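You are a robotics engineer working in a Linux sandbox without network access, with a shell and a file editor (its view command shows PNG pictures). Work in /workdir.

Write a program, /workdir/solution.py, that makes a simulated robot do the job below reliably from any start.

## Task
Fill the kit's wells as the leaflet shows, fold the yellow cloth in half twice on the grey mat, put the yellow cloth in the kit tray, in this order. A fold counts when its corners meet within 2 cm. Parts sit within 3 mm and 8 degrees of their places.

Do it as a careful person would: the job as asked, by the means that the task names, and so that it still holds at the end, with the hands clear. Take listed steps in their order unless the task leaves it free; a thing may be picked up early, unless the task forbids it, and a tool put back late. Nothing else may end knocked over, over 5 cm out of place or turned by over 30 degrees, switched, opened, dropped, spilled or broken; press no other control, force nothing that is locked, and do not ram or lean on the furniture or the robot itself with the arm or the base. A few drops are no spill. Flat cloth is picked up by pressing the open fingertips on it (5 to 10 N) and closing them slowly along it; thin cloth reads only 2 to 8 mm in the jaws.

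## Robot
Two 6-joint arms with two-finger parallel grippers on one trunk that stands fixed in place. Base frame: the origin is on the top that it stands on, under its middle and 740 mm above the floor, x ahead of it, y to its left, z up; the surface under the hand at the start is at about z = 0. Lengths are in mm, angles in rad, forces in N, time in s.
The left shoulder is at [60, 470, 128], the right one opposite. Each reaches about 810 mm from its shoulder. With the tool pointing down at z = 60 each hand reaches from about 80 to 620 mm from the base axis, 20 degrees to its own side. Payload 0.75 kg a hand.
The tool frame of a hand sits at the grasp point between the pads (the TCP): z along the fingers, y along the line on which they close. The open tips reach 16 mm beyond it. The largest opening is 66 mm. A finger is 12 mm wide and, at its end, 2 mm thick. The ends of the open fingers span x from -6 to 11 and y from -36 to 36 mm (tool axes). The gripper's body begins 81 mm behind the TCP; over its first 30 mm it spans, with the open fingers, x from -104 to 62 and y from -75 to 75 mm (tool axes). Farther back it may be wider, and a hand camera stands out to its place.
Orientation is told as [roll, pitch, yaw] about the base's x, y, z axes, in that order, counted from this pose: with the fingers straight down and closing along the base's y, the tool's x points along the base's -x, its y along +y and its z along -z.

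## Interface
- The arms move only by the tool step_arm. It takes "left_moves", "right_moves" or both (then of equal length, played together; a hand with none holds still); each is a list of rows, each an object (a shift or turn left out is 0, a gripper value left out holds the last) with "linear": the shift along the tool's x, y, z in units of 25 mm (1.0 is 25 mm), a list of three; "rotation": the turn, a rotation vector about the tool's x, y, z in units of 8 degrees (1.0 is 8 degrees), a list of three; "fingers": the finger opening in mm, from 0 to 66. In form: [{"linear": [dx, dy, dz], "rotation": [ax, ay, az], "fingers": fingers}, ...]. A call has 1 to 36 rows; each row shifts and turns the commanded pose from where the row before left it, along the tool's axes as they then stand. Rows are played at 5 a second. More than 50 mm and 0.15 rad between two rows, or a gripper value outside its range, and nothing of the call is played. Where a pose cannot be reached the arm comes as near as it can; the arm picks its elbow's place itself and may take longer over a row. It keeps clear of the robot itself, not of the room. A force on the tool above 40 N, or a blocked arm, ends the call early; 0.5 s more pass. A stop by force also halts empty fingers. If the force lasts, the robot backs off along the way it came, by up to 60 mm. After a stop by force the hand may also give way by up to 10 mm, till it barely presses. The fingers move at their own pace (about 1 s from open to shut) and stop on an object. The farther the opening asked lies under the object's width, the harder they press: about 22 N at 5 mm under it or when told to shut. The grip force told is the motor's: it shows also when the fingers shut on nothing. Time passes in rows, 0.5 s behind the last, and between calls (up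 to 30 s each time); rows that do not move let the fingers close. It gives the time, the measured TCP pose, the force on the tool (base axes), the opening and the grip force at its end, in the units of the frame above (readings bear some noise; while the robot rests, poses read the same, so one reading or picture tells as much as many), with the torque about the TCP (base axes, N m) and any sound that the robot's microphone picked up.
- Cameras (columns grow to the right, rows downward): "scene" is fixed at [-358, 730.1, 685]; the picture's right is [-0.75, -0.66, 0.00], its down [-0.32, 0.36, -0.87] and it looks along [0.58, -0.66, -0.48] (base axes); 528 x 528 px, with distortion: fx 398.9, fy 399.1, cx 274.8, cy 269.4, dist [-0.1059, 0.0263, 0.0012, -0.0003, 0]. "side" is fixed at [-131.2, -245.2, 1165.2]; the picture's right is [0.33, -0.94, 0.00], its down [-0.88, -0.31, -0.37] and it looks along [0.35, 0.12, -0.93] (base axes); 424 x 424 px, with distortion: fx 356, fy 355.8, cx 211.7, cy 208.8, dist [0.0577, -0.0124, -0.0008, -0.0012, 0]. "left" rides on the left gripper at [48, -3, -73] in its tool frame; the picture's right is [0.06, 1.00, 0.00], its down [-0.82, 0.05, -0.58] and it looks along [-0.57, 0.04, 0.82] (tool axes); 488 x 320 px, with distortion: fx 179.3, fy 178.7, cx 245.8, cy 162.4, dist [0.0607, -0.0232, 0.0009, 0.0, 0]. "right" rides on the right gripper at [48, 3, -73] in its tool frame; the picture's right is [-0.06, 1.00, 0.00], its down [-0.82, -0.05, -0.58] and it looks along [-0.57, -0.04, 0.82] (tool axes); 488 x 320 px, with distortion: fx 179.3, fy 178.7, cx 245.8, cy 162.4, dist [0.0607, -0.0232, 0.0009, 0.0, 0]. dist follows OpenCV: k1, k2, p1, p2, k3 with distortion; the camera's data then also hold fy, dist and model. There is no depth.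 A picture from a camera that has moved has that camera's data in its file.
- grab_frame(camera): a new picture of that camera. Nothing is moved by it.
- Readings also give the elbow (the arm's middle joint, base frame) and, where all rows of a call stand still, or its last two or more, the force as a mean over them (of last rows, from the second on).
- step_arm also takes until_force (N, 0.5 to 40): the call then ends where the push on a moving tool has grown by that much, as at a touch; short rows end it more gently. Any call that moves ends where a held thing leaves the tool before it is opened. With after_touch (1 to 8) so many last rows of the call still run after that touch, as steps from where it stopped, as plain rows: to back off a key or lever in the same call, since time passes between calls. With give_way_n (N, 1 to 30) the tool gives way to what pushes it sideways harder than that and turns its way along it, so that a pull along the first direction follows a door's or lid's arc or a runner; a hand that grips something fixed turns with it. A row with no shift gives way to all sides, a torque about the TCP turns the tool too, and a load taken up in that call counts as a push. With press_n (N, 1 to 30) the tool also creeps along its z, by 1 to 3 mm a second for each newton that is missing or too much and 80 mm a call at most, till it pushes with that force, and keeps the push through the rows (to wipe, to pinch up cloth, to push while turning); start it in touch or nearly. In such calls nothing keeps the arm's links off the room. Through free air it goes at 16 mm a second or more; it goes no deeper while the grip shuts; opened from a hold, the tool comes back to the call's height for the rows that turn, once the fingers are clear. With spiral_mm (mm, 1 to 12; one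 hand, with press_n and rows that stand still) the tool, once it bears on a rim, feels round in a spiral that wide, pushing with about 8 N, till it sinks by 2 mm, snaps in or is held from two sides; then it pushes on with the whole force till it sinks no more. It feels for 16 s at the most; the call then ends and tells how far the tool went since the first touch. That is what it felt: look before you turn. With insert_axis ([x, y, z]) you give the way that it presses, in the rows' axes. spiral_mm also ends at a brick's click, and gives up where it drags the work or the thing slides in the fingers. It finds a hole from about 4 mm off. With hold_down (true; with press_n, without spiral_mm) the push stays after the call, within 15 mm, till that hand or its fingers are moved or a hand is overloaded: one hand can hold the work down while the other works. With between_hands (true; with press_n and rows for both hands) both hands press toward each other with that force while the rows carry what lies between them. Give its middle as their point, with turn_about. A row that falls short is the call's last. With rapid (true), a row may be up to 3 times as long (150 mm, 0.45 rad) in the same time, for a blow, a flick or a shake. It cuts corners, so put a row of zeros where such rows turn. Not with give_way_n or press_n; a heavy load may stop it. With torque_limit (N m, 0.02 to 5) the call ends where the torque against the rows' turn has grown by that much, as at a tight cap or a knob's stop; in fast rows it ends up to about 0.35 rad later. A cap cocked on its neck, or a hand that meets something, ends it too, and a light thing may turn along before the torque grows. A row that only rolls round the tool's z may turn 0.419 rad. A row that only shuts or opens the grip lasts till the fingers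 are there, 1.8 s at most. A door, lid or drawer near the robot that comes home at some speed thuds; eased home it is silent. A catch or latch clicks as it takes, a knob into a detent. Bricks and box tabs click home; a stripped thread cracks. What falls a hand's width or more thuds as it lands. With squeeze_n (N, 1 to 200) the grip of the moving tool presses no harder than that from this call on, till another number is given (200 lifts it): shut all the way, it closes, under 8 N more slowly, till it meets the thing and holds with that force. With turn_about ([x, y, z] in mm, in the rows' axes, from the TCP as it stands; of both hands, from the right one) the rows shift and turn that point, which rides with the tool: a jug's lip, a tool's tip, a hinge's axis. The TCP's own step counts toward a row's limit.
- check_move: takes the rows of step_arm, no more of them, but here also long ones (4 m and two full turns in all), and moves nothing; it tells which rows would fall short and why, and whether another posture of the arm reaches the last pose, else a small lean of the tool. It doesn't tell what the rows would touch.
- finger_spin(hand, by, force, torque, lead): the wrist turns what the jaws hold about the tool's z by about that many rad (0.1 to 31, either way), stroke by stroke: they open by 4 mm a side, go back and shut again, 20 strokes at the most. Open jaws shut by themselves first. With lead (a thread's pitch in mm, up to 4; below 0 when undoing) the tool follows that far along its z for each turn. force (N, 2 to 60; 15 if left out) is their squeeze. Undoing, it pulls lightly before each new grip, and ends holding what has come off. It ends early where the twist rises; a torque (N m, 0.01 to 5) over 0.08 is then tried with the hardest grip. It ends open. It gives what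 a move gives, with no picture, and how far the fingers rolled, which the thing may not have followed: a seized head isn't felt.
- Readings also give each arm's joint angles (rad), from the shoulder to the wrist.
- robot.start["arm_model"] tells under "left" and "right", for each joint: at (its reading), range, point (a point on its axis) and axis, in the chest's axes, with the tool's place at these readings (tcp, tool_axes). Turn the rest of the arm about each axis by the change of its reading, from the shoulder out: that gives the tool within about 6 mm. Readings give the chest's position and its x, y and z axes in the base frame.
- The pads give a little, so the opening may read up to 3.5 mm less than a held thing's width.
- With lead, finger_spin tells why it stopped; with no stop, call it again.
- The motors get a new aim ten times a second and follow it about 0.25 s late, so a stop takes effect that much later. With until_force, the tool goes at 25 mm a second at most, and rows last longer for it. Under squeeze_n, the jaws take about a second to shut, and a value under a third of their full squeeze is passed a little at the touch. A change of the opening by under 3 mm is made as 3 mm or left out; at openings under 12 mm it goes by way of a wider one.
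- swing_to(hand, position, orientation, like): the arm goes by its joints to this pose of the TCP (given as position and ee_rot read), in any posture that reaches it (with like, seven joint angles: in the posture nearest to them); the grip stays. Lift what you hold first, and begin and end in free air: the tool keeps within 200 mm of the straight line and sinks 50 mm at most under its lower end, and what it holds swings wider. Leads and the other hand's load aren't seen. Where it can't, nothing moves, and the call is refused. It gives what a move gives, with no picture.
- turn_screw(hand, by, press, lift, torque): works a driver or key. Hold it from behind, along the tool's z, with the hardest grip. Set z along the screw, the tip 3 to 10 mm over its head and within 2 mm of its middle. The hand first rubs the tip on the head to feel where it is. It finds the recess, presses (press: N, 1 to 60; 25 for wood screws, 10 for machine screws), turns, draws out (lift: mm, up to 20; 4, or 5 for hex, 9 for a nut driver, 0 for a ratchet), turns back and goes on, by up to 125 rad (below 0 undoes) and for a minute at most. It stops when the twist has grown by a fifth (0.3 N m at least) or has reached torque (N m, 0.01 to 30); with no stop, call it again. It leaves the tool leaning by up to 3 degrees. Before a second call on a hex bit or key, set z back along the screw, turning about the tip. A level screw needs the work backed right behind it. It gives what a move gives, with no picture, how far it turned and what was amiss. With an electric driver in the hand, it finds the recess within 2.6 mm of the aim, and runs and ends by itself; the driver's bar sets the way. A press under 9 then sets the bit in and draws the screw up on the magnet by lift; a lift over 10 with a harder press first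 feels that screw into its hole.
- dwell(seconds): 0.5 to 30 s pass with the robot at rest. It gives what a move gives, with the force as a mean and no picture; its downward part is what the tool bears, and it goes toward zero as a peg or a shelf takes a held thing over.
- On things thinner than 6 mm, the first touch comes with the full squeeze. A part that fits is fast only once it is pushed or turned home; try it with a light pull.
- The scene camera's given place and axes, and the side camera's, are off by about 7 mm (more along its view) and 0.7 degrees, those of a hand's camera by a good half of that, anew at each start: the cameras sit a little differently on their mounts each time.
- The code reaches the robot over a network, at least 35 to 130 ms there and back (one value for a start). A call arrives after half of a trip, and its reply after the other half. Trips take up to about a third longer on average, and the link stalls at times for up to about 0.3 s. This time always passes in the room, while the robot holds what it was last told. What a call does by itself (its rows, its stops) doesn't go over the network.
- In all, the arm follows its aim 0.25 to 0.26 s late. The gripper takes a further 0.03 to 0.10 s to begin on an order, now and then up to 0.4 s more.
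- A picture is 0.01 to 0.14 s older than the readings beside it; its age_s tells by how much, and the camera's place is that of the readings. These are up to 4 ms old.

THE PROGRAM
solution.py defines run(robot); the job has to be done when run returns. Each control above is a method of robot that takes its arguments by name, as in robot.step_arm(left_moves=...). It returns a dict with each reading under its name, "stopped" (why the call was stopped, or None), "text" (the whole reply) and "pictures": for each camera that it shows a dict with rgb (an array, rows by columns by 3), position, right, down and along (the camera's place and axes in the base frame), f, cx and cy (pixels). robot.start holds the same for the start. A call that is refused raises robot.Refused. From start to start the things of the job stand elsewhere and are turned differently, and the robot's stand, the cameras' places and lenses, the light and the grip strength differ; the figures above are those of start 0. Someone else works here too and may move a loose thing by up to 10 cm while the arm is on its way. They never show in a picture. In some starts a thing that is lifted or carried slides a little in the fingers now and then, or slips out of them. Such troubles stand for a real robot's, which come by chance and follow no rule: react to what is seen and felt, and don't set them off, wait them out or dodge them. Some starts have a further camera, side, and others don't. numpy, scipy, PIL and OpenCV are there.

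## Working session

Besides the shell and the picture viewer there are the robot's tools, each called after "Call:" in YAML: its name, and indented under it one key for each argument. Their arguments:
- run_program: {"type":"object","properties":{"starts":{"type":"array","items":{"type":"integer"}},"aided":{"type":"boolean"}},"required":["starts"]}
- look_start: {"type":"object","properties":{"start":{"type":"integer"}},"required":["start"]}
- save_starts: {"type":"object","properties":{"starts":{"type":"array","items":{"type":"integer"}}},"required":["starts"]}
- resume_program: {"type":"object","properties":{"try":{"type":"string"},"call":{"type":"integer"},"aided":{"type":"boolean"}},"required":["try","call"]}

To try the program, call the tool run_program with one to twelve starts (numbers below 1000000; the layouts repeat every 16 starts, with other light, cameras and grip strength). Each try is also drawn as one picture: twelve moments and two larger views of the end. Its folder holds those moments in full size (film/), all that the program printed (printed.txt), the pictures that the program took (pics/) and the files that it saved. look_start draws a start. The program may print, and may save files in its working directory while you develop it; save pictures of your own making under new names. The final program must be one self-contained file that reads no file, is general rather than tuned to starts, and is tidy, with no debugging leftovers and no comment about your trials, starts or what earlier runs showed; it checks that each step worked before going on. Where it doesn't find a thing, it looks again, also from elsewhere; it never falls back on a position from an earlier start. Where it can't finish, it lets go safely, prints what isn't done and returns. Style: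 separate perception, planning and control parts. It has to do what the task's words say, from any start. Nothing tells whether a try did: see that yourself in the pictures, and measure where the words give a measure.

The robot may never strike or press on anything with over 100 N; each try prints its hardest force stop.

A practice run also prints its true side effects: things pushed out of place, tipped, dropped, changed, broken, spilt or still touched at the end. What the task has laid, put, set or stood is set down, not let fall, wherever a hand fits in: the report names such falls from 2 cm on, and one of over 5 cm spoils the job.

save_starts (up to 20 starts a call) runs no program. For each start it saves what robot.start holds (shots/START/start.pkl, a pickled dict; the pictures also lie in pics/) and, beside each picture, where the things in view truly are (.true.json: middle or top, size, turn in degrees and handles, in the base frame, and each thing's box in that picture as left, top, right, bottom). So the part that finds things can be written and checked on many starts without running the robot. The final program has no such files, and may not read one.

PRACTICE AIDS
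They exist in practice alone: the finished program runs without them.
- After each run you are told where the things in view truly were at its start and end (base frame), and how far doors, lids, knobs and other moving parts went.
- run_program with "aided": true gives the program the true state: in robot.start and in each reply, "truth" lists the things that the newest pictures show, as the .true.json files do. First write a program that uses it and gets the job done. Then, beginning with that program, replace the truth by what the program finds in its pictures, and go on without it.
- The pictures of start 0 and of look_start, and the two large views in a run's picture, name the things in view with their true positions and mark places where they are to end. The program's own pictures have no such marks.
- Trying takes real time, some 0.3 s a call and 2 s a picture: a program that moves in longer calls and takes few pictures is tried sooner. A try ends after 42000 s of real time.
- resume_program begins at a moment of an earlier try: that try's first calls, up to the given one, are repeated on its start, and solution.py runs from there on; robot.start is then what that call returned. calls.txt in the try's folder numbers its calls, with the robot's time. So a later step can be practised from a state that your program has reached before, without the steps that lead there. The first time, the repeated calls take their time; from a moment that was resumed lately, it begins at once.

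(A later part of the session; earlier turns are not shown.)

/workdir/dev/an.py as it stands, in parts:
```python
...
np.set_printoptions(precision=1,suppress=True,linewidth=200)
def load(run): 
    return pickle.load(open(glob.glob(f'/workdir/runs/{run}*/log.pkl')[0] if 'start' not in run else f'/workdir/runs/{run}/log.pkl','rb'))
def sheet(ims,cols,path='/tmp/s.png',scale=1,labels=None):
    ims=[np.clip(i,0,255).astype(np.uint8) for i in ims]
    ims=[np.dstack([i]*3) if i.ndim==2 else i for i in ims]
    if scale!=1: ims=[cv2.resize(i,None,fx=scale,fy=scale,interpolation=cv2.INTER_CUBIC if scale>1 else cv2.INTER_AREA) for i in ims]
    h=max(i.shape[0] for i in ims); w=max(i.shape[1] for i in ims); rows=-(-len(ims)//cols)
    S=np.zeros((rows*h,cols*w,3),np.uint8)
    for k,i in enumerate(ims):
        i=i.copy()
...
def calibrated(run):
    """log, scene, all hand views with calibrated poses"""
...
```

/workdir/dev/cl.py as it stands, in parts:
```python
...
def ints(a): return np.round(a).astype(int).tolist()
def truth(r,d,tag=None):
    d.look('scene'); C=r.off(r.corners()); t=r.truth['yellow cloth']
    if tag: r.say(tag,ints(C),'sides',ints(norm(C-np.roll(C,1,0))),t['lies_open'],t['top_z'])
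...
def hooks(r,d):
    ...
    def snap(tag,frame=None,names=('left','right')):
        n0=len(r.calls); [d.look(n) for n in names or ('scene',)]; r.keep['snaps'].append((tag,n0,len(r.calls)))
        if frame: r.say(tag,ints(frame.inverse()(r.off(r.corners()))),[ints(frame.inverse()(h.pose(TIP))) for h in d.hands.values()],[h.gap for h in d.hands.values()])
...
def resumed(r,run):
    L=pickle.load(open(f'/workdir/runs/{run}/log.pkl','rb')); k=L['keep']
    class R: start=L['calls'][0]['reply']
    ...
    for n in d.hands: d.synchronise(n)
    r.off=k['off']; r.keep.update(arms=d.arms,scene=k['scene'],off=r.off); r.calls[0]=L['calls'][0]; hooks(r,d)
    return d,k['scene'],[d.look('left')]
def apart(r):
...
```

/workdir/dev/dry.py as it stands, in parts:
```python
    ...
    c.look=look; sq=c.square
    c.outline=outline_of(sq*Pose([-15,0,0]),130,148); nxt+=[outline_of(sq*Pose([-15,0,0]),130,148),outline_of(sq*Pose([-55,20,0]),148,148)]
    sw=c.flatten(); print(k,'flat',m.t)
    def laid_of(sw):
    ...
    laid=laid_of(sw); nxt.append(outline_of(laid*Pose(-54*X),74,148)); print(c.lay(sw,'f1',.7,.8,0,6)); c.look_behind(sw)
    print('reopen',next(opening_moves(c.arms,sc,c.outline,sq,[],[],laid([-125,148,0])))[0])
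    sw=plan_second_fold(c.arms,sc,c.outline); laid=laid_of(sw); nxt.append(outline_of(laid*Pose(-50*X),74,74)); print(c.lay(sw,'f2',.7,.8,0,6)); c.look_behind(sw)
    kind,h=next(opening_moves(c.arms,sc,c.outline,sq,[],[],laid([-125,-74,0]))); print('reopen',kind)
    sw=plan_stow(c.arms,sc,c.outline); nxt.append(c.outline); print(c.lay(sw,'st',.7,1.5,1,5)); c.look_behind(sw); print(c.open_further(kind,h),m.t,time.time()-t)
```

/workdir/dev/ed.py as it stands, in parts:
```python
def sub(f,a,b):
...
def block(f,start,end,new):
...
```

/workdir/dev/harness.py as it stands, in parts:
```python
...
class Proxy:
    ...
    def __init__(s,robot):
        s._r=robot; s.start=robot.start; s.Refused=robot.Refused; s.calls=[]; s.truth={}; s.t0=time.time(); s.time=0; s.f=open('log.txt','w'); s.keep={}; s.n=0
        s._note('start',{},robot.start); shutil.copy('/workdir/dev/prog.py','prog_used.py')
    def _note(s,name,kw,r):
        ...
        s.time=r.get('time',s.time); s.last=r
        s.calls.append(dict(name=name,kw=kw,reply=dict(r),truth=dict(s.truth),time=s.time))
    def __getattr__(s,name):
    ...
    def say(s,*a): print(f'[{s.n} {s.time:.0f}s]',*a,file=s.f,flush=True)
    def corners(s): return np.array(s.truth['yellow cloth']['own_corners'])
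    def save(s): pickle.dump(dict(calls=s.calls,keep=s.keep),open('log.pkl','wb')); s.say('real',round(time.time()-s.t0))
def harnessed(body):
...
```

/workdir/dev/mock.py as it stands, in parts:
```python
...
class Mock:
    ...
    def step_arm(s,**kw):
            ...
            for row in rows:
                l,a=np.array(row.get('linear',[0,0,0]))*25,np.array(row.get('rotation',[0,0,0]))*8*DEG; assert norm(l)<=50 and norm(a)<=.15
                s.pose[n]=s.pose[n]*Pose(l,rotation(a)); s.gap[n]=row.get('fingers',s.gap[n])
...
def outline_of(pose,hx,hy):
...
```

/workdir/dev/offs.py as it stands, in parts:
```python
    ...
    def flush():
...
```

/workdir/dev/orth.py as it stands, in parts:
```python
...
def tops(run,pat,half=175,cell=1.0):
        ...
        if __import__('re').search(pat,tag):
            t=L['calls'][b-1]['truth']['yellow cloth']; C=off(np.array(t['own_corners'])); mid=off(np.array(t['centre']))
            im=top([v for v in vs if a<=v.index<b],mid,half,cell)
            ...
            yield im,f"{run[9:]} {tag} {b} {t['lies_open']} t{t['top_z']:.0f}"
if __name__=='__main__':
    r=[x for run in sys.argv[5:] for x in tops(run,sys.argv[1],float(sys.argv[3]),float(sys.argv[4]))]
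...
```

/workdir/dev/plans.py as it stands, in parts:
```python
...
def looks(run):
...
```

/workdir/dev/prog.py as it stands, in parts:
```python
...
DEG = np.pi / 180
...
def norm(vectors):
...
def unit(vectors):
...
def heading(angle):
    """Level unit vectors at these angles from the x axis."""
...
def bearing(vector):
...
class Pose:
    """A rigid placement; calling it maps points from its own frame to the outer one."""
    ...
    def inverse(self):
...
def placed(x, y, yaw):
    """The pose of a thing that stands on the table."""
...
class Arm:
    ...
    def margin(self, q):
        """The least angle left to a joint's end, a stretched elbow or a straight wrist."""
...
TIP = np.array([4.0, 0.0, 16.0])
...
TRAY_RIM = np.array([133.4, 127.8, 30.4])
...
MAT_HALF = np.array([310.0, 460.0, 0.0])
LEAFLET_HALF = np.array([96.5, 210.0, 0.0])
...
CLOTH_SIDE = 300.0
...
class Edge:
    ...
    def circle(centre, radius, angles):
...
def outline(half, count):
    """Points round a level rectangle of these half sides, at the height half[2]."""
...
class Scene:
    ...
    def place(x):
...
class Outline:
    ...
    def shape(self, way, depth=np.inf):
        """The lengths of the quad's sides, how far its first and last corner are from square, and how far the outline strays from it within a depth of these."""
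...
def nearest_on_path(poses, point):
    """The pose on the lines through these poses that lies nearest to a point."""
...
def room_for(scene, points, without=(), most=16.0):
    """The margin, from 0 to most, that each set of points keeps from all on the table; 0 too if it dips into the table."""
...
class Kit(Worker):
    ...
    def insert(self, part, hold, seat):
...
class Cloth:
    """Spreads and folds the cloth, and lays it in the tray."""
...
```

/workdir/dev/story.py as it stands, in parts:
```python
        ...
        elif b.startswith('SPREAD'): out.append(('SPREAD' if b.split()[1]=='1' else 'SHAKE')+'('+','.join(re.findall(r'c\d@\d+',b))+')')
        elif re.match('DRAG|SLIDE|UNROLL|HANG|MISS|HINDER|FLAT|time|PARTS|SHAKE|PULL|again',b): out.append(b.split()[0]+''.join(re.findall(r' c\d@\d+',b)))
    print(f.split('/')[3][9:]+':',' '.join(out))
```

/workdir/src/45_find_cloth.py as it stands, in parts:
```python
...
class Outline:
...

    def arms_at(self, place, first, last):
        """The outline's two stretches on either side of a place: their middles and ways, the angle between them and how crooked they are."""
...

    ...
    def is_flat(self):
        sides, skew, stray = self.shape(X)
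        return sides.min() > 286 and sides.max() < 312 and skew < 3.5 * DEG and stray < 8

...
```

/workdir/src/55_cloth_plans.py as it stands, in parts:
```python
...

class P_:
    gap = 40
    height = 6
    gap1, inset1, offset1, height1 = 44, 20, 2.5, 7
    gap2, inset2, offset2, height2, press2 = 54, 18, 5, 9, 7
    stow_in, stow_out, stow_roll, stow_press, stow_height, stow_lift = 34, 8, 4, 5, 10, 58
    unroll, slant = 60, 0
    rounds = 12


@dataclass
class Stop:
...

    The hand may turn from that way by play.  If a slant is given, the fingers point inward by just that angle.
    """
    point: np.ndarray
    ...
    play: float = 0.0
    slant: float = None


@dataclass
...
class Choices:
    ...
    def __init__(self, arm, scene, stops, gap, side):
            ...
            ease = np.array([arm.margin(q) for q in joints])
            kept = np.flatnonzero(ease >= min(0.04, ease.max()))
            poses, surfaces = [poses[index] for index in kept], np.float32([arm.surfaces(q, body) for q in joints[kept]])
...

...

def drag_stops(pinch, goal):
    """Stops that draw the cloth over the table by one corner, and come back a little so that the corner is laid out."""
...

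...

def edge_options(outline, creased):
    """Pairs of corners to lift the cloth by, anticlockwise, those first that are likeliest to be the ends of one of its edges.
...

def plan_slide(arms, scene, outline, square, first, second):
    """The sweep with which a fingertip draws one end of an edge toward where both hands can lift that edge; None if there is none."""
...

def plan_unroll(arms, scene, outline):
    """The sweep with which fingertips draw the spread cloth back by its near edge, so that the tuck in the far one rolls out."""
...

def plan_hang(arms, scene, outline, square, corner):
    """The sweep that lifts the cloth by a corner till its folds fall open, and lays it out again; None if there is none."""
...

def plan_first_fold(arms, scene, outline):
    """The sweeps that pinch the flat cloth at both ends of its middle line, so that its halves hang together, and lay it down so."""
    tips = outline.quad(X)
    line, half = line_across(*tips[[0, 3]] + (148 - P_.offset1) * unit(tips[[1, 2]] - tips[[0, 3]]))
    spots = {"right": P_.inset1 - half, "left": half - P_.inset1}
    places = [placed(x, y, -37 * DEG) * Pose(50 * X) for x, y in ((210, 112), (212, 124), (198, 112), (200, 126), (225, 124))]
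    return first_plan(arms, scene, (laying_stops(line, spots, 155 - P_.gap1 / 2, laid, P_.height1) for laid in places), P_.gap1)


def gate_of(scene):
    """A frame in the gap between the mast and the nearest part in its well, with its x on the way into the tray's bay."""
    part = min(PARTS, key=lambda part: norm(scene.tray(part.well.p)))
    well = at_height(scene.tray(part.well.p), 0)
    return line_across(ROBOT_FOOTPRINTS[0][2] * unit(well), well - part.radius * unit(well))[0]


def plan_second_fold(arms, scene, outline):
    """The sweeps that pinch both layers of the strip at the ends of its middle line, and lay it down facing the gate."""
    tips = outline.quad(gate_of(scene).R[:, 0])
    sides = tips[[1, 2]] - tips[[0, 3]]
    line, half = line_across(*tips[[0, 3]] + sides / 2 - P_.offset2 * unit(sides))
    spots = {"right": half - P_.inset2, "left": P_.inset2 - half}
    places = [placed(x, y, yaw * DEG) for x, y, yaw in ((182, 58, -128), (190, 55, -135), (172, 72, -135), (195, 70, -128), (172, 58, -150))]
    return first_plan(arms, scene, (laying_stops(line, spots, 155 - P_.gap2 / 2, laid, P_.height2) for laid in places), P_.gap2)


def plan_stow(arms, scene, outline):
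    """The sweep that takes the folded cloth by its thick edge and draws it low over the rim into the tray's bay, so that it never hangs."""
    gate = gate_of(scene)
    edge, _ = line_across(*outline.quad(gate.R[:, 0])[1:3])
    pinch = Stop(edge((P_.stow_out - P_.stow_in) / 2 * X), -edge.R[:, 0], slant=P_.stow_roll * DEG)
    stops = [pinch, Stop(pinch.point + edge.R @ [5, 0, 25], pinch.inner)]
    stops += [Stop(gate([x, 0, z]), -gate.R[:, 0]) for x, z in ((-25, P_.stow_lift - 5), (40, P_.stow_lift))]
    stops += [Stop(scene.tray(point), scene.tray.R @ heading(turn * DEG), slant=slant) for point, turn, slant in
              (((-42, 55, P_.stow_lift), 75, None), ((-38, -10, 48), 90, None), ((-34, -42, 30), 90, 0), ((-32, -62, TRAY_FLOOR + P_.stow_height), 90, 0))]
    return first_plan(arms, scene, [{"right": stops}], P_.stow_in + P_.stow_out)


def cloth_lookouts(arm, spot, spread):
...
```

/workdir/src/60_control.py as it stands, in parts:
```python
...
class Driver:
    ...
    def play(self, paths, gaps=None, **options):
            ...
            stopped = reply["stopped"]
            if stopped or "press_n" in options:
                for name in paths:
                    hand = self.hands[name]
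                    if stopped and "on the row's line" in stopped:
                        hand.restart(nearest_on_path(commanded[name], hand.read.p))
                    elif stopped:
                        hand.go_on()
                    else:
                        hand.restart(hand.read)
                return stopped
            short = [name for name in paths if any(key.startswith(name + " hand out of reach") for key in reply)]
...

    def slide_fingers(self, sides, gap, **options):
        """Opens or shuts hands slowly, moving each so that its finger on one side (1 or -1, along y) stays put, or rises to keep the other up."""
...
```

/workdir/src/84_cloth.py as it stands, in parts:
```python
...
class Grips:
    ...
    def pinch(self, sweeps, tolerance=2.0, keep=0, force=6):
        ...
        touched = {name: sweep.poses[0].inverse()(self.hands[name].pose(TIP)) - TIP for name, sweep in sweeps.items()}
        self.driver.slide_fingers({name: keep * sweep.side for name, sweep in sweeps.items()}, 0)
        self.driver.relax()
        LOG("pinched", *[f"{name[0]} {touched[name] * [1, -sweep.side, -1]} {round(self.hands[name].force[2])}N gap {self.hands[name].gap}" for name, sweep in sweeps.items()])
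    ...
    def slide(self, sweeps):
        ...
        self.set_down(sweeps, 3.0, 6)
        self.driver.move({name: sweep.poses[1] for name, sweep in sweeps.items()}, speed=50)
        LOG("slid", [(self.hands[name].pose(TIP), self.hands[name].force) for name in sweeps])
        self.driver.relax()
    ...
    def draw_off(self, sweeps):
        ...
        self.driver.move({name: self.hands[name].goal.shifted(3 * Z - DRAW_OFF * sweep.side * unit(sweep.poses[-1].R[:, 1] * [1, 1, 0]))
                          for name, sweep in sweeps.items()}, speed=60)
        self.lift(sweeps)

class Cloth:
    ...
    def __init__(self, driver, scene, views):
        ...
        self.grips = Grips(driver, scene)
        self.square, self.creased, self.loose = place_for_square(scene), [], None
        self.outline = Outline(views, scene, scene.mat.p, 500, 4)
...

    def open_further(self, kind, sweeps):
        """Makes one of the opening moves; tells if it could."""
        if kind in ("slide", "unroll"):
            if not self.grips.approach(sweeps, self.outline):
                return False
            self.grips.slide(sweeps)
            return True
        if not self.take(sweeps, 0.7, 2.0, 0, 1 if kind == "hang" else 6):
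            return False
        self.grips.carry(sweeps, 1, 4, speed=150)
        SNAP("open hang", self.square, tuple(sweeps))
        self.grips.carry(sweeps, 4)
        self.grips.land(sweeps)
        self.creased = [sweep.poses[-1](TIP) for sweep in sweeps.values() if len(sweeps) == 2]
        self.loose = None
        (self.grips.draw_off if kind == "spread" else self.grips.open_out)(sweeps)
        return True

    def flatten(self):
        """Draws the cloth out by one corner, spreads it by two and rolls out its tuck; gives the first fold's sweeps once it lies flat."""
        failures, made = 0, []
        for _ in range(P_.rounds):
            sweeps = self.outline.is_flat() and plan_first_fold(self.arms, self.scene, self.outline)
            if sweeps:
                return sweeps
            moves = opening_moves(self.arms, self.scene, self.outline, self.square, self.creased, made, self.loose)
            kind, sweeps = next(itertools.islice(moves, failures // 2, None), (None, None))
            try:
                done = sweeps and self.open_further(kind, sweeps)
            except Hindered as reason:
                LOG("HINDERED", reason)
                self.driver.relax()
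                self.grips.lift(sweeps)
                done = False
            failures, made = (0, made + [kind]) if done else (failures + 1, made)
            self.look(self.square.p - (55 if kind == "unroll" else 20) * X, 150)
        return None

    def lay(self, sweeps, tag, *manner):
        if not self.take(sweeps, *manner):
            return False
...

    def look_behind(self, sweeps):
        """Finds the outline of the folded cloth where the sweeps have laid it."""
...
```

```bash
cd /workdir && for s in 67 68 73; do grep -B3 "FLAT" runs/032_start$s/log.txt | grep "LOOK\|PLAN" | cut -c1-260; done; for s in 57 58 62 63; do grep -B2 -A9 "FLAT" runs/025_start$s/log.txt | grep "LOOK\|fold1 \(hang\|pinch\)" | cut -c1-230; done; sed -n 40,60p dev/an.py; cat dev/ed.py dev/build.py
```

```text
[231 330s] LOOK open 4 [[9, 346, 1], [13, 53, 9], [296, 49, 1], [302, 331, 1]] [282, 283, 293, 293, 401, 413] 0.98 11.0 | seen 94 [293, 287, 296, 292] 2 6 MB 331
[231 330s] PLAN (-58, {'right': (array([175.5, -16.9,   7. ]), array([ -0.,  24., -97.]), array([   0.,    0., -100.])), 'left': (array([324.4, 180.7,   7. ]), array([   0.,    0., -100.]), array([-15., -19., -97.]))})
[240 368s] LOOK open 4 [[62, 306, 3], [72, 8, 3], [366, 24, 4], [355, 312, 9]] [288, 294, 294, 298, 415, 415] 1.0 9.0 | seen 96 [295, 290, 298, 293] 0 3 MB 334
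[240 368s] PLAN (-40, {'right': (array([174.9, -17.7,   7. ]), array([   0.,    0., -100.]), array([   0.,    0., -100.])), 'left': (array([325. , 181.5,   7. ]), array([   0.,    0., -100.]), array([   0.,    0., -100.]))})
[265 401s] LOOK open 4 [[52, 300, 1], [77, 9, 3], [365, 27, 5], [339, 308, 11]] [282, 287, 288, 292, 397, 415] 1.0 12.0 | seen 96 [296, 292, 297, 294] 0 8 MB 341
[265 401s] PLAN (-41, {'right': (array([174.4, -18.3,   7. ]), array([   0.,    0., -100.]), array([   0.,    0., -100.])), 'left': (array([325.4, 182.1,   7. ]), array([   0.,    0., -100.]), array([   0.,    0., -100.]))})
[189 289s] LOOK open 4 [[83, 306, 1], [100, 12, 7], [366, 29, 1], [319, 310, 1]] [236, 266, 284, 295, 369, 395] 0.9 23.0 | seen 86 [265, 290, 263, 295] 1 2 MB 328
[203 318s] fold1 pinch [[99, 308, 1], [115, 12, 7], [361, 26, 1], [305, 309, 1]] [[231, 289, 2], [243, 36, 1]] [4.6, 2.9]
[206 322s] fold1 hang [[87, 233, 17], [86, -60, 13], [103, -65, 12], [90, 225, 17]] [[98, 204, 148], [98, -47, 144]] [2.3, 2.9]
[229 358s] LOOK open 4 [[100, 288, 1], [138, -5, 9], [385, 22, 1], [337, 305, 2]] [238, 249, 287, 295, 368, 390] 0.87 29.0 | seen 83 [255, 283, 264, 297] 4 5 MB 334
[243 386s] fold1 pinch [[115, 290, 1], [153, -4, 9], [383, 27, 1], [316, 307, 2]] [[247, 278, 2], [276, 31, 2]] [2.3, 3.5]
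[246 391s] fold1 hang [[58, 229, 18], [78, -62, 18], [95, -66, 15], [74, 224, 14]] [[94, 203, 146], [97, -43, 147]] [2.2, 2.2]
[206 296s] LOOK open 4 [[92, 309, 1], [92, 16, 1], [386, 27, 1], [326, 309, 2]] [234, 289, 293, 294, 375, 407] 0.92 20.0 | seen 89 [279, 292, 263, 294] 1 5 MB 333
[222 325s] fold1 pinch [[107, 309, 1], [107, 16, 1], [367, 21, 1], [321, 309, 1]] [[233, 291, 3], [235, 39, 1]] [4.1, 3.8]
[225 329s] fold1 hang [[89, 226, 17], [97, -66, 15], [99, -67, 10], [92, 229, 15]] [[97, 208, 147], [99, -45, 145]] [2.8, 2.1]
[217 320s] LOOK open 4 [[117, 322, 1], [113, 24, 6], [381, 30, 1], [367, 302, 1]] [252, 268, 272, 298, 377, 394] 0.89 26.0 | seen 87 [268, 288, 264, 299] 1 3 MB 334
[231 346s] fold1 pinch [[132, 320, 1], [128, 23, 6], [376, 25, 4], [368, 302, 1]] [[262, 296, 2], [256, 43, 2]] [3.9, 2.7]
[234 350s] fold1 hang [[98, 229, 12], [89, -67, 14], [99, -66, 10], [100, 222, 14]] [[96, 207, 148], [97, -46, 143]] [2.7, 2.7]
def calibrated(run):
    """log, scene, all hand views with calibrated poses"""
    L=load(run); d,views=rebuild(L); arms=L['keep']['arms']
    for v in views:
        a=arms[v.hand]; v.joints=a.read_joints(v.read_pose*a.mount.inverse()); v.pose=a.true_pose(v.joints)*a.true_mount(); v.hide_fingers(a.true_mount())
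    return L,L['keep']['scene'],views
def sub(f,a,b):
    f='/workdir/src/'+f if '/' not in f else f
    s=open(f).read(); assert s.count(a)==1,(f,a,s.count(a)); open(f,'w').write(s.replace(a,b))
def block(f,start,end,new):
    f='/workdir/src/'+f if '/' not in f else f
    s=open(f).read(); a=s.index(start); b=s.index(end,a+1) if end else len(s); open(f,'w').write(s[:a]+new+s[b:])
import glob
open('/workdir/dev/prog.py','w').write(''.join(open(f).read() for f in sorted(glob.glob('/workdir/src/*.py')))+'\n\ndef LOG(*a): pass\nSNAP=LOOKED=WHICH=LOG\n')
```

```bash
cd /workdir && mkdir -p old/032 && cp src/*.py old/032/
python3 - <<'E'
import sys; sys.path.insert(0,'/workdir/dev')
from ed import *
sub('/workdir/dev/harness.py',"s.keep={}; s.n=0","s.keep={}; s.n=0; s.dump=open('log.pkl','wb')")
sub('/workdir/dev/harness.py',"        s.calls.append(dict(name=name,kw=kw,reply=dict(r),truth=dict(s.truth),time=s.time))",
"        pickle.dump(dict(name=name,kw=kw,reply=dict(r),truth=dict(s.truth),time=s.time),s.dump); s.calls.append(dict(name=name))")
sub('/workdir/dev/harness.py',"pickle.dump(dict(calls=s.calls,keep=s.keep),open('log.pkl','wb')); s.say","pickle.dump(dict(keep=s.keep),s.dump); s.dump.flush(); s.say")
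block('/workdir/dev/an.py','def load(run)','def sheet','''def load(run):
    f=open(glob.glob(f'/workdir/runs/{run}*/log.pkl')[0] if 'start' not in run else f'/workdir/runs/{run}/log.pkl','rb'); L=dict(calls=[])
    while True:
        try: x=pickle.load(f)
        except (EOFError,pickle.UnpicklingError): break
        L.update(x) if 'keep' in x else L['calls'].append(x)
    if 'first' in L.get('keep',{}): L['calls'][0]=L['keep']['first']
    return L
''')
sub('/workdir/dev/cl.py',"L=pickle.load(open(f'/workdir/runs/{run}/log.pkl','rb')); k=L['keep']","from an import load\n    L=load(run); k=L['keep']")
sub('/workdir/dev/cl.py',"r.calls[0]=L['calls'][0]; hooks(r,d)","r.keep['first']=L['calls'][0]; hooks(r,d)")

sub('45_find_cloth.py','''    def arms_at(self''','''    def outer_corners(self):
        """The four corners that lie farthest out along the diagonals, anticlockwise from the near right one; the cloth's own go first."""
        ways = heading((np.arange(4) - 1.5) * np.pi / 2)
        corners = self.corners() + [self.sharp_corner(place) for place in (self.points @ ways.T).argmax(0)]
        return [max(corners, key=lambda corner: corner.tip @ way + 50 * corner.merit) for way in ways]

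    def arms_at(self''')
block('55_cloth_plans.py','def drag_stops','def edge_options','''def pull_options(outline, scene, square, last):
    """Corners and shifts to draw them outward by, those first that take up most slack and leave the cloth nearest to its place."""
    corners, options = outline.outer_corners(), []
    for index, corner in enumerate(corners):
        others = np.roll([other.tip for other in corners], -index, 0)[1:]
        spans, full = norm(corner.tip - others), (CLOTH_SIDE - 4) * np.sqrt([1, 2, 1])
        ways = unit(np.linspace(unit(corner.tip - others[0]), unit(corner.tip - others[2]), 9))
        for shift in (ways[:, None] * np.arange(30, 340, 15)[:, None]).reshape(-1, 3):
            goal = corner.tip + shift
            drawn = norm(goal - others)
            tips = np.r_[[goal], goal + np.minimum(drawn, full)[:, None] * unit(others - goal)]
            taken_up = np.minimum(drawn - spans, np.maximum(np.minimum(4 * (full - spans - 6), 1.2 * (full - spans) + 30), 0))
            merit = taken_up @ [1, 0.5, 1] * (0.6 + 0.4 * corner.merit) * (0.4 if norm(corner.tip - last) < 60 else 1)
            merit -= (norm(square.inverse()(tips.mean(0)) * [1, 0.6, 0]) ** 2) / 60 + 0.05 * norm(shift)
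            if (square.inverse()(goal) < [146, 222, 1]).all():
                options.append((merit, corner, shift, tips))
    for _, corner, shift, tips in sorted(options, key=lambda option: -option[0]):
        trail = np.r_[np.linspace(tips, np.roll(tips, 1, 0), 12).reshape(-1, 3), np.linspace(corner.tip, tips[0], 12)]
        if room_for(scene, trail + 6 * Z) > 6 and (abs(scene.mat.inverse()(tips[0])) <= MAT_HALF + 1).all():
            yield corner, shift


def plan_pulls(arms, scene, outline, square, last):
    """Sweeps with which a fingertip draws a corner outward over the table, the best first."""
    for corner, shift in itertools.islice(pull_options(outline, scene, square, last), 0, 90, 3):
        point = outline.foothold(corner.tip, corner.inward, 0)
        for name, yaw in itertools.product(arms if point is not None else (), (0, 90 * DEG)):
            sweeps = plan_sweeps(arms, scene, {name: [Stop(place, heading(yaw), 30 * DEG, 0) for place in (point, point + shift)]}, 0, 20)
            if sweeps:
                LOG("PULL", name, corner.tip, shift, WHICH(corner), round(norm(point - corner.tip)))
                yield "pull", sweeps
                break


''')
E
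python3 dev/build.py
cat > dev/pulls.py <<'E'
"""offline: the pull that would be chosen on logged looks"""
import sys; sys.path.insert(0,'/workdir/dev')
from orth import *
import time
def look_of(spec):
    run,k=spec.split('/'); L,sc,vs=calibrated(run); off=L['keep']['off']; tag,a,b=L['keep']['looks'][int(k)]
    t=L['calls'][b-1]['truth']['yellow cloth']; C=off(np.array(t['own_corners']))
    return L['keep']['arms'],sc,Outline([v for v in vs if a<=v.index<b],sc,C.mean(0),400,2),C,t
def cached(spec,f='/tmp/looks.pkl',D={}):
    import os
    if not D and os.path.exists(f): D.update(pickle.load(open(f,'rb')))
    if spec not in D:
        x=look_of(spec); o=x[2]; o.unseen=None; o.mask=np.packbits(o.mask,1); D[spec]=x; pickle.dump(D,open(f,'wb'))
    x=copy.deepcopy(D[spec]); x[2].mask=np.unpackbits(x[2].mask,1); return x
def px(p): return tuple(np.int32([(480-p[1])/2.5,(470-p[0])/2.5]))
if __name__=='__main__':
    ims=[];lab=[]
    for spec in sys.argv[1:]:
        arms,sc,o,C,t=cached(spec); sq=place_for_square(sc); im=np.zeros((200,240,3),np.uint8); P.WHICH=lambda c:''; got=[]; P.LOG=lambda *a: got.append(a)
        cv2.fillPoly(im,[np.int32([px(p) for p in o.points])],(110,100,30)); cv2.circle(im,px([0,0]),20,(90,90,90),-1)
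        for pose,h in ((sc.leaflet,LEAFLET_HALF),(sc.tray,TRAY_RIM),(sc.mat,MAT_HALF)): cv2.polylines(im,[np.int32([px(p) for p in pose(np.array([[1,1,0],[1,-1,0],[-1,-1,0],[-1,1,0]])*h)])],True,(70,70,120))
        for j,c in enumerate(C): cv2.putText(im,str(j),px(c),0,.35,(255,60,60))
        for c in o.outer_corners(): cv2.circle(im,px(c.tip),2+int(4*c.merit),(0,255,0),1)
        t0=time.time(); kind,sw=next(plan_pulls(arms,sc,o,sq,np.full(3,1e3)) if not hasattr(P,'CHOSEN') else opening_moves(arms,sc,o,sq,[],P.CHOSEN),(None,None))
        for n,s in (sw or {}).items(): cv2.arrowedLine(im,px(s.poses[0](TIP)),px(s.poses[-1](TIP)),(255,255,255) if n=='left' else (0,200,255),1)
        ims.append(im); lab.append(f'{spec[9:]} {t["lies_open"]} {time.time()-t0:.1f}s')
    sheet(ims,6,labels=lab)
E
python3 dev/pulls.py $(for s in 56 57 58 59 61 62 63 64; do echo 025_start$s/0; done; for s in 65 66 67 68 69 70 71 72; do echo 032_start$s/0; done; for s in 45 46 48 49 50 51 52 54 55; do echo 024_start$s/1; done; for s in 59 62 63 64; do echo 025_start$s/2; done; echo 032_start68/2)
```

```text
(no output)
```

View /tmp/s.png

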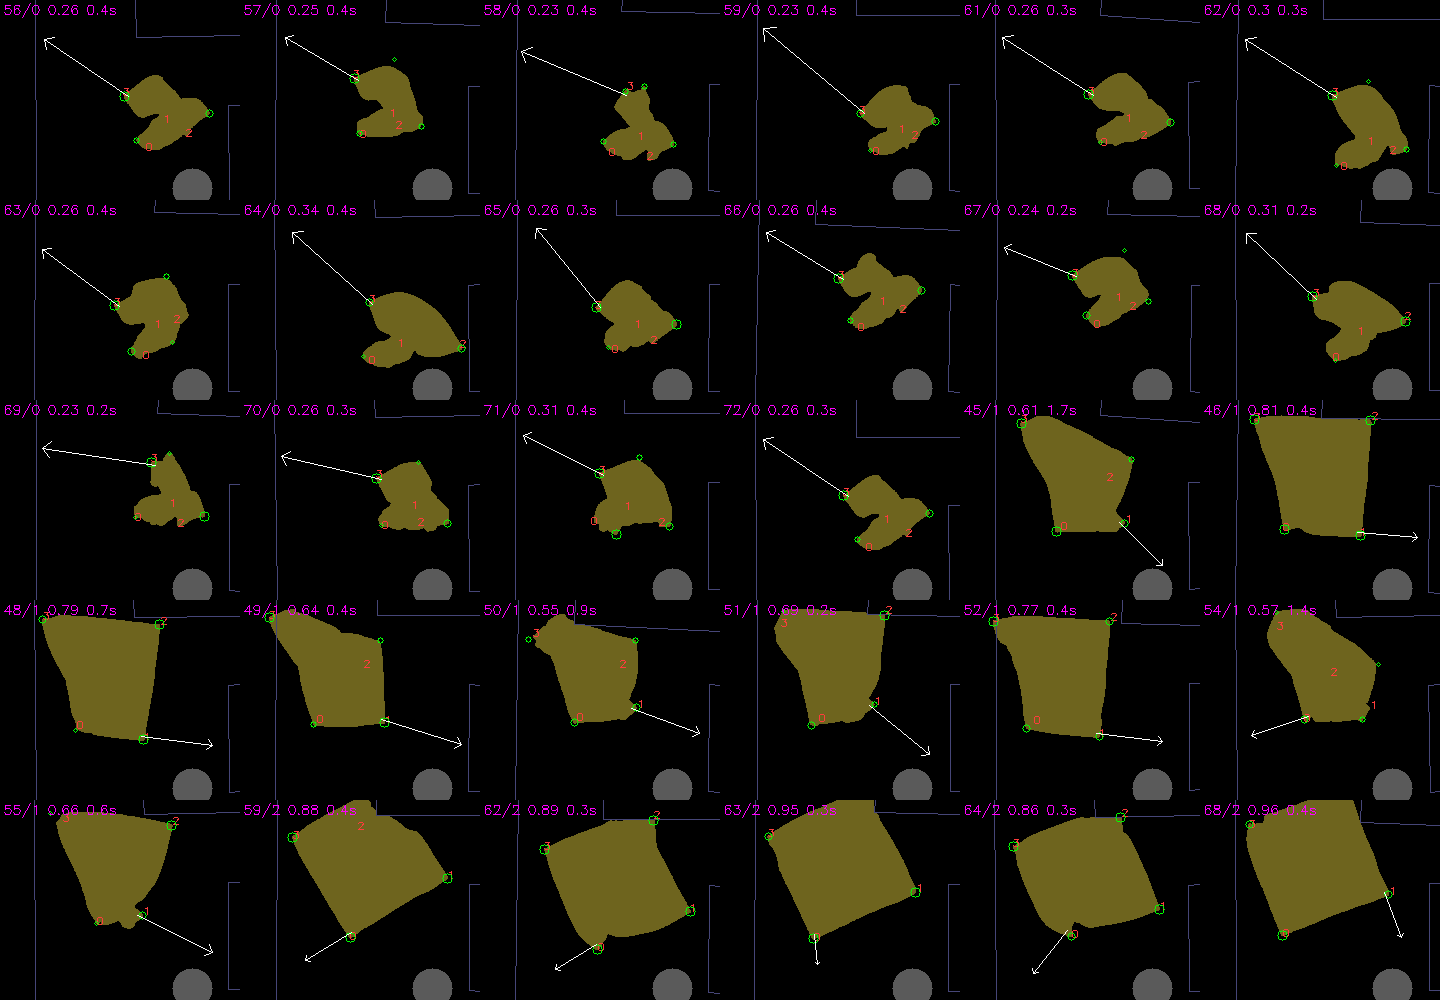

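```bash
cd /workdir && python3 - <<'E'
import sys; sys.path.insert(0,'/workdir/dev')
from ed import *
F='55_cloth_plans.py'
sub(F,"""            merit -= (norm(square.inverse()(tips.mean(0)) * [1, 0.6, 0]) ** 2) / 60 + 0.05 * norm(shift)
            if (square.inverse()(goal) < [146, 222, 1]).all():
""","""            (x, y, _), middle = square.inverse()([goal, tips.mean(0)])
            merit -= norm(middle * [1, 0.6, 0]) ** 2 / 60 + (abs(x) - 0.75 * abs(y)) ** 2 / 80 + 0.05 * norm(shift)
            if x < 146 and y < 222:
""")
block(F,'def plan_slide','def plan_unroll','')
block(F,'def plan_hang','# =====','''def opening_moves(arms, scene, outline, square, left_at, made):
    """Ways to open the cloth further, the best first, each as its kind and its sweeps.

    made lists the kinds of move so far, and left_at is where the fingers last let go.
    """
    if made[-1:] == ["spread"] and outline.is_spread():
        yield from filter(None, [plan_unroll(arms, scene, outline)])
    pulls = plan_pulls(arms, scene, outline, square, left_at[-1] if made[-1:] == ["pull"] else np.inf)
    pulled, share = len(list(itertools.takewhile("pull".__eq__, made[::-1]))), outline.area / CLOTH_SIDE ** 2
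    if len(made) < 2 or (share > 0.88 and pulled < 4):
        yield from itertools.islice(pulls, 1)
    for first, second, sure in edge_options(outline, left_at if made[-1:] != ["pull"] else [])[:5] if share > 0.4 else []:
        if sure or pulled >= 5:
            yield from filter(None, [plan_spread(arms, scene, outline, square, first, second, sure)])
    yield from pulls


''')
block(F,'class P_','@dataclass','''class P_:
    gap = 40
    height = 6
    gap1, inset1, margin, height1 = 44, 20, 8, 7
    gap2, inset2, inset2open, lean2, offset2, height2, press2 = 50, 14, 8, 20, 2, 9, 6
    stow_in, stow_out, stow_roll, stow_press, stow_height, stow_lift = 32, 8, 1, 7, 10, 58
    unroll, slant = 65, 0
    rounds = 12


''')
sub(F,"""    The hand may turn from that way by play.  If a slant is given, the fingers point inward by just that angle.
""","""    The hand may turn from that way by play.  If a slant is given, the fingers point inward by just that angle;
    if pointing is, they point that way by its length or more.
""")
sub(F,"    slant: float = None\n","    slant: float = None\n    pointing: np.ndarray = None\n")
sub(F,"""            kept = np.flatnonzero(ease""","""            if stop.pointing is not None:
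                ease -= [(pose.R[:, 2] - stop.pointing) @ stop.pointing < 0 for pose in poses]
            kept = np.flatnonzero(ease""")
block(F,'def plan_first_fold','def gate_of','''def plan_first_fold(arms, scene, outline):
    """The sweeps that pinch the flat cloth at both ends of its middle line, so that its halves hang together, and lay it down so.

    The line lies a little short of the middle, so that a margin of the lower layer shows for the second fold to take.
    """
    tips = outline.quad(X)
    sides = tips[[1, 2]] - tips[[0, 3]]
    halves = norm(sides)[:, None] / 2 if outline.is_flat() else CLOTH_SIDE / 2 - 2.5
    line, half = line_across(*tips[[0, 3]] + (halves - 2.5 - P_.margin / 2) * unit(sides))
    spots = {"right": P_.inset1 - half, "left": half - P_.inset1}
    places = [placed(x, y, -37 * DEG) * Pose(50 * X) for x, y in ((210, 112), (212, 124), (198, 112), (200, 126), (225, 124))]
    return first_plan(arms, scene, (laying_stops(line, spots, 155 - P_.gap1 / 2, laid, P_.height1) for laid in places), P_.gap1)


''')
block(F,'def plan_second_fold','def plan_stow','''def plan_second_fold(arms, scene, outline):
    """The sweeps that pinch both layers of the strip at the ends of its middle line, and lay it down facing the gate.

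    At the open side the hand leans outward, so that the lower ends of its fingertips bear on the lower layer's margin.
    """
    tips = outline.quad(gate_of(scene).R[:, 0])
    sides = tips[[1, 2]] - tips[[0, 3]]
    line, half = line_across(*tips[[0, 3]] + sides / 2 - [[0], [P_.offset2]] * unit(sides))
    ends = line.inverse()(outline.points)
    edge = np.median(ends[(abs(abs(ends[:, 0]) - P_.gap2 / 2) < 12) & (ends[:, 1] < 0), 1])
    LOG("edge", edge + half, "width", half - edge)
    spots = {"right": half - P_.inset2, "left": edge + P_.inset2open}

    def stops_at(laid):
        stops = laying_stops(line, spots, 155 - P_.gap2 / 2, laid, P_.height2)
        stops["left"][0].pointing = np.sin(P_.lean2 * DEG) * line.R[:, 1]
        return stops
    places = [placed(x, y, yaw * DEG) for x, y, yaw in ((182, 58, -128), (190, 55, -135), (172, 72, -135), (195, 70, -128), (172, 58, -150))]
    return first_plan(arms, scene, map(stops_at, places), P_.gap2)


''')
sub('45_find_cloth.py',"skew < 3.5 * DEG and stray < 8","skew < 3.5 * DEG and stray < 10.5")
F='60_control.py'
sub(F,"            if stopped or \"press_n\" in options:\n","            if stopped:\n")
sub(F,"""                    if stopped and "on the row's line" in stopped:
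                        hand.restart(nearest_on_path(commanded[name], hand.read.p))
                    elif stopped:
                        hand.go_on()
                    else:
                        hand.restart(hand.read)
""","""                    if "on the row's line" in stopped:
                        hand.restart(nearest_on_path(commanded[name], hand.read.p))
                    else:
                        hand.go_on()
""")
sub(F,'''    def slide_fingers(''','''    def shut_slowly(self, names):
        """Shuts hands in small steps where they stand."""
        first = max(self.hands[name].gap for name in names)
        rows = [{"fingers": float(gap)} for gap in np.r_[np.linspace(first, 13, 2 + int(first / 7))[1:], 0]]
        if self.take(self.robot.step_arm(**{name + "_moves": rows for name in names}))["stopped"]:
            for name in names:
                self.hands[name].go_on()
            self.slide_fingers(dict.fromkeys(names, 0), 0)

    def slide_fingers(''')
F='84_cloth.py'
sub(F,"""        self.driver.slide_fingers({name: keep * sweep.side for name, sweep in sweeps.items()}, 0)
""","""        if keep:
            self.driver.slide_fingers({name: sweep.side for name, sweep in sweeps.items()}, 0)
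        else:
            self.driver.shut_slowly(sweeps)
""")
sub(F,"for name, sweep in sweeps.items()}, speed=50)\n        LOG(\"slid\"","for name, sweep in sweeps.items()}, speed=60)\n        LOG(\"slid\"")
sub(F,"self.square, self.creased, self.loose = place_for_square(scene), [], None","self.square, self.left_at = place_for_square(scene), []")
block(F,'    def open_further','    def look_behind','''    def open_further(self, kind, sweeps):
        """Makes one of the opening moves; tells if it could."""
        if kind in ("pull", "unroll"):
            if not self.grips.approach(sweeps, self.outline):
                return False
            self.grips.slide(sweeps)
        elif self.take(sweeps, 0.7, 2.0, 0, 5):
            self.grips.carry(sweeps, 1, speed=130)
            self.grips.land(sweeps)
            (self.grips.draw_off if kind == "spread" else self.grips.open_out)(sweeps)
        else:
            return False
        self.left_at = [sweep.poses[-1](TIP) for sweep in sweeps.values()]
        return True

    def flatten(self):
        """Draws the cloth out by its corners, and spreads it by two if need be; gives the first fold's sweeps once it lies flat."""
        failures, made = 0, []
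        for _ in range(P_.rounds):
            ready = self.outline.is_flat() or (made[-1:] == ["unroll"] and self.outline.is_spread())
            sweeps = ready and plan_first_fold(self.arms, self.scene, self.outline)
            if sweeps:
                return sweeps
            moves = opening_moves(self.arms, self.scene, self.outline, self.square, self.left_at, made)
            kind, sweeps = next(itertools.islice(moves, failures // 2, None), (None, None))
            try:
                done = sweeps and self.open_further(kind, sweeps)
            except Hindered as reason:
                LOG("HINDERED", reason)
                self.driver.relax()
                self.grips.lift(sweeps)
                done = False
            failures, made = (0, made + [kind]) if done else (failures + 1, made)
            self.look(self.square.p - (55 if kind == "unroll" else 20) * X + 20 * Y * (len(made) == 1), 150)
        return None

    def lay(self, sweeps, tag, *manner):
        if not self.take(sweeps, *manner):
            return False
        SNAP(tag + " pinch", placed(0, 0, 0), ())
        self.grips.carry(sweeps, 1, -4, speed=100)
        SNAP(tag + " hang", placed(0, 0, 0), ())
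        self.grips.carry(sweeps, -4, speed=100)
        self.grips.land(sweeps)
        SNAP(tag + " land", placed(0, 0, 0), ())
        (self.grips.draw_off if len(sweeps) == 2 else self.grips.open_out)(sweeps)
        return True

''')
E
grep -n "def foothold" -A8 src/45_find_cloth.py; grep -n "slide_fingers\|press_n" src/*.py
```

```text
106:    def foothold(self, tip, inner, gap):
107-        """The place nearest to a corner at which both fingertips, open by gap along inner, stand on the cloth; None if there is none."""
108-        axes = np.array([inner, np.cross(Z, inner)])
109-        steps = grid(np.arange(10, 75, 1.5), np.arange(-54, 55, 1.5))
110-        feet = np.r_[[(-gap / 2 - 7, 0)], grid([-gap / 2, gap / 2], [-13, 13])] @ axes
111-        steps = steps[self.at(self.mask, tip + steps[:, None] @ axes + feet).all(1)]
112-        return tip + steps[(abs(steps) @ [2.5, 1]).argmin()] @ axes if len(steps) else None
113-
114-    def side_line(self, start, end):
src/60_control.py:193:            self.slide_fingers(dict.fromkeys(names, 0), 0)
src/60_control.py:195:    def slide_fingers(self, sides, gap, **options):
src/84_cloth.py:46:            self.driver.slide_fingers({name: sweep.side for name, sweep in sweeps.items()}, 0)
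src/84_cloth.py:80:        self.driver.slide_fingers({name: sweep.side for name, sweep in sweeps.items()}, P_.gap + 4)
src/84_cloth.py:121:        self.driver.slide_fingers(dict.fromkeys(sweeps, 0), max(sweep.gap for sweep in sweeps.values()) + 4)
```

```bash
cd /workdir && python3 - <<'E'
import sys; sys.path.insert(0,'/workdir/dev')
from ed import *
F='55_cloth_plans.py'
sub(F,"outline.foothold(corner.tip, corner.inward, 0)","outline.foothold(corner.tip, corner.inward, 12)")
sub(F,"else (), (0, 90 * DEG)):","else (), np.array([0, 90, 45, -45]) * DEG):")
sub(F,"Stop(place, heading(yaw), 30 * DEG, 0)","Stop(place, heading(yaw), slant=0)")
E
cat > exps/033.py <<'E'
import sys; sys.path.insert(0,'/workdir/dev')
from cl import *
def body(r,first=parts_first):
    d,scene,views=first(r)
    c=Cloth(d,scene,views); look=c.look; del views
    def capped(*a,**kw):
        look(*a,**kw)
        if r.time>CAP and r.stage=='open': raise TimeUp
    c.look=capped
    try:
        c.look(c.outline.centre,130)
        for trial in range(3):
            r.stage='open'; sw=c.flatten()
            if not sw: continue
            r.say('FLAT'); r.stage='fold1'
            if not c.lay(sw,'fold1',0.7,0.8,0,6): c.look(c.outline.centre,150); continue
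            c.look_behind(sw); measures(r,c,'RESULT1',laid_of(sw))
            r.stage='fold2'
            for _ in range(2):
                sw=plan_second_fold(c.arms,scene,c.outline)
                if c.lay(sw,'fold2',0.7,0.8,0,P_.press2): break
                c.look(c.outline.centre,90)
            else: return
            c.look_behind(sw); measures(r,c,'RESULT2',laid_of(sw))
            if apart(r)[-1]>60: return
            r.stage='stow'
            for _ in range(2):
                sw=plan_stow(c.arms,scene,c.outline)
                if c.lay(sw,'stow',0.7,1.5,1,P_.stow_press): break
                c.look(c.outline.centre,90)
            else: return
            c.look_behind(sw); measures(r,c,'RESULT3',laid_of(sw)); return
    except TimeUp: r.say('time up')
CAP=480
run=harnessed(body)
E
cat >> dev/cl.py <<'E'
def measures(r,c,tag,laid):
    s,sk,st=c.outline.shape(laid.R[:,0]); q=c.outline.quad(laid.R[:,0]); C=laid.inverse()(r.off(r.corners()))
    r.say(tag,'pairs',ints(apart(r)),'C',ints(C),'sides',np.round(s,1).tolist(),round(sk/DEG,1),round(st,1),'quad',ints(laid.inverse()(q)[:,:2]))
def laid_of(sw):
    end,way=(np.mean([s.poses[i](TIP) for s in sw.values()],0) for i in (-1,-2)); return placed(*end[:2],bearing(end-way))
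E
python3 - <<'E'
import sys; sys.path.insert(0,'/workdir/dev')
from ed import *
sub('/workdir/dev/cl.py',"for n in names or ('scene',)]","for n in names or (('left','right') if tag in('fold2 hang','fold2 pinch') else ())+('scene',)]")
block('/workdir/dev/dry.py',"    c.outline=outline_of(sq*Pose([-15,0,0]),130,148); nxt+=","    sw=c.flatten()","""    c.outline=outline_of(sq*Pose([-75,-70,0]),70,70); nxt+=[outline_of(sq*Pose([0,50,0]),140,110),outline_of(sq*Pose([-15,0,0]),125,148),outline_of(sq*Pose([-15,0,0]),130,148),outline_of(sq*Pose([-25,-20,0])*placed(0,0,.3),148,148)]
""")
block('/workdir/dev/dry.py',"    print('reopen',next(","    sw=plan_second_fold","")
block('/workdir/dev/dry.py',"    kind,h=next(","    sw=plan_stow","")
sub('/workdir/dev/dry.py',"print(c.open_further(kind,h),m.t","print(m.t")
sub('/workdir/dev/mock.py',"l,a=np.array(row.get('linear',[0,0,0]))*25,np.array(row.get('rotation',[0,0,0]))*8*DEG","l,a=np.array(row.get('linear',[0,0,0.]))*25,np.array(row.get('rotation',[0,0,0.]))*8*DEG")
sub('/workdir/dev/story.py',"'DRAG|SLIDE","'DRAG|STOP|SLIDE")
E
python3 dev/build.py; free -m; python3 dev/dry.py 2 8 2>&1 | cut -c1-250; python3 dev/pulls.py $(for s in 56 57 58 59 61 62 63 64; do echo 025_start$s/0; done; for s in 65 66 67 68 69 70 71 72; do echo 032_start$s/0; done; for s in 45 46 48 49 50 51 52 54 55; do echo 024_start$s/1; done; for s in 59 62 63 64; do echo 025_start$s/2; done; echo 032_start68/2)
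```

```text
               total        used        free      shared  buff/cache   available
Mem:            3984         347        2711          13        1163        3637
Swap:              0           0           0
    PULL left [244.7 164.6   0. ] [131.1 218.7   0. ] None 19
    PULL left [110.5 105.3   0. ] [ -19.2 -133.6    0. ] None 19
    SPREAD 1 True -44 ('right', 'left') [(([359.8,  17.7]), None), (([359.7, 312.6]), None)]
    UNROLL [-65.  20.   0.]
    PLAN (-56, {'right': (([173.5, -19.5,   7. ]), ([   0.,    0., -100.]), ([   0.,    0., -100.])), 'left': (([326.4, 183.4,   7. ]), ([   0.,    0., -100.]), ([  7.,  10., -99.]))})
2 flat 109.09999999999998
True
    edge -0.01013513987685144 width 147.80758362392038
    PLAN (-65, {'left': (([130.9,  98. ,   9. ]), ([ 29., -21., -93.]), ([ 10.,  -8., -99.])), 'right': (([228.4,  21.7,   9. ]), ([-20.,  14., -97.]), ([-19.,  15., -97.]))})
True
    PLAN (-15, {'right': (([  89.9, -282.1,   14. ]), ([   1.,    1., -100.]), ([   0.,    0., -100.]))})
True
223.00000000000006 7.730056285858154
    PULL left [224.7 164.6   0. ] [131.1 218.7   0. ] None 19
    PULL left [ 90.5 105.3   0. ] [ -19.2 -133.6    0. ] None 19
    SPREAD 1 True -51 ('right', 'left') [(([339.8,  17.7]), None), (([339.7, 312.6]), None)]
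    UNROLL [-65.  40.   0.]
    PLAN (-94, {'right': (([173.5, -19.5,   7. ]), ([   0.,    0., -100.]), ([  7.,  10., -99.])), 'left': (([326.4, 183.4,   7. ]), ([  4., -12., -99.]), ([ 22.,  29., -93.]))})
8 flat 106.29999999999998
True
    edge -0.01013513987683723 width 147.80758362392035
    PLAN (-67, {'right': (([228.4,  21.7,   9. ]), ([-20.,  14., -97.]), ([-19.,  15., -97.])), 'left': (([130.9,  98. ,   9. ]), ([ 29., -21., -93.]), ([ 10.,  -8., -99.]))})
True
    PLAN (-16, {'right': (([  41.6, -282.3,   14. ]), ([   1.,    1., -100.]), ([   0.,    0., -100.]))})
True
220.80000000000004 7.740041732788086
```

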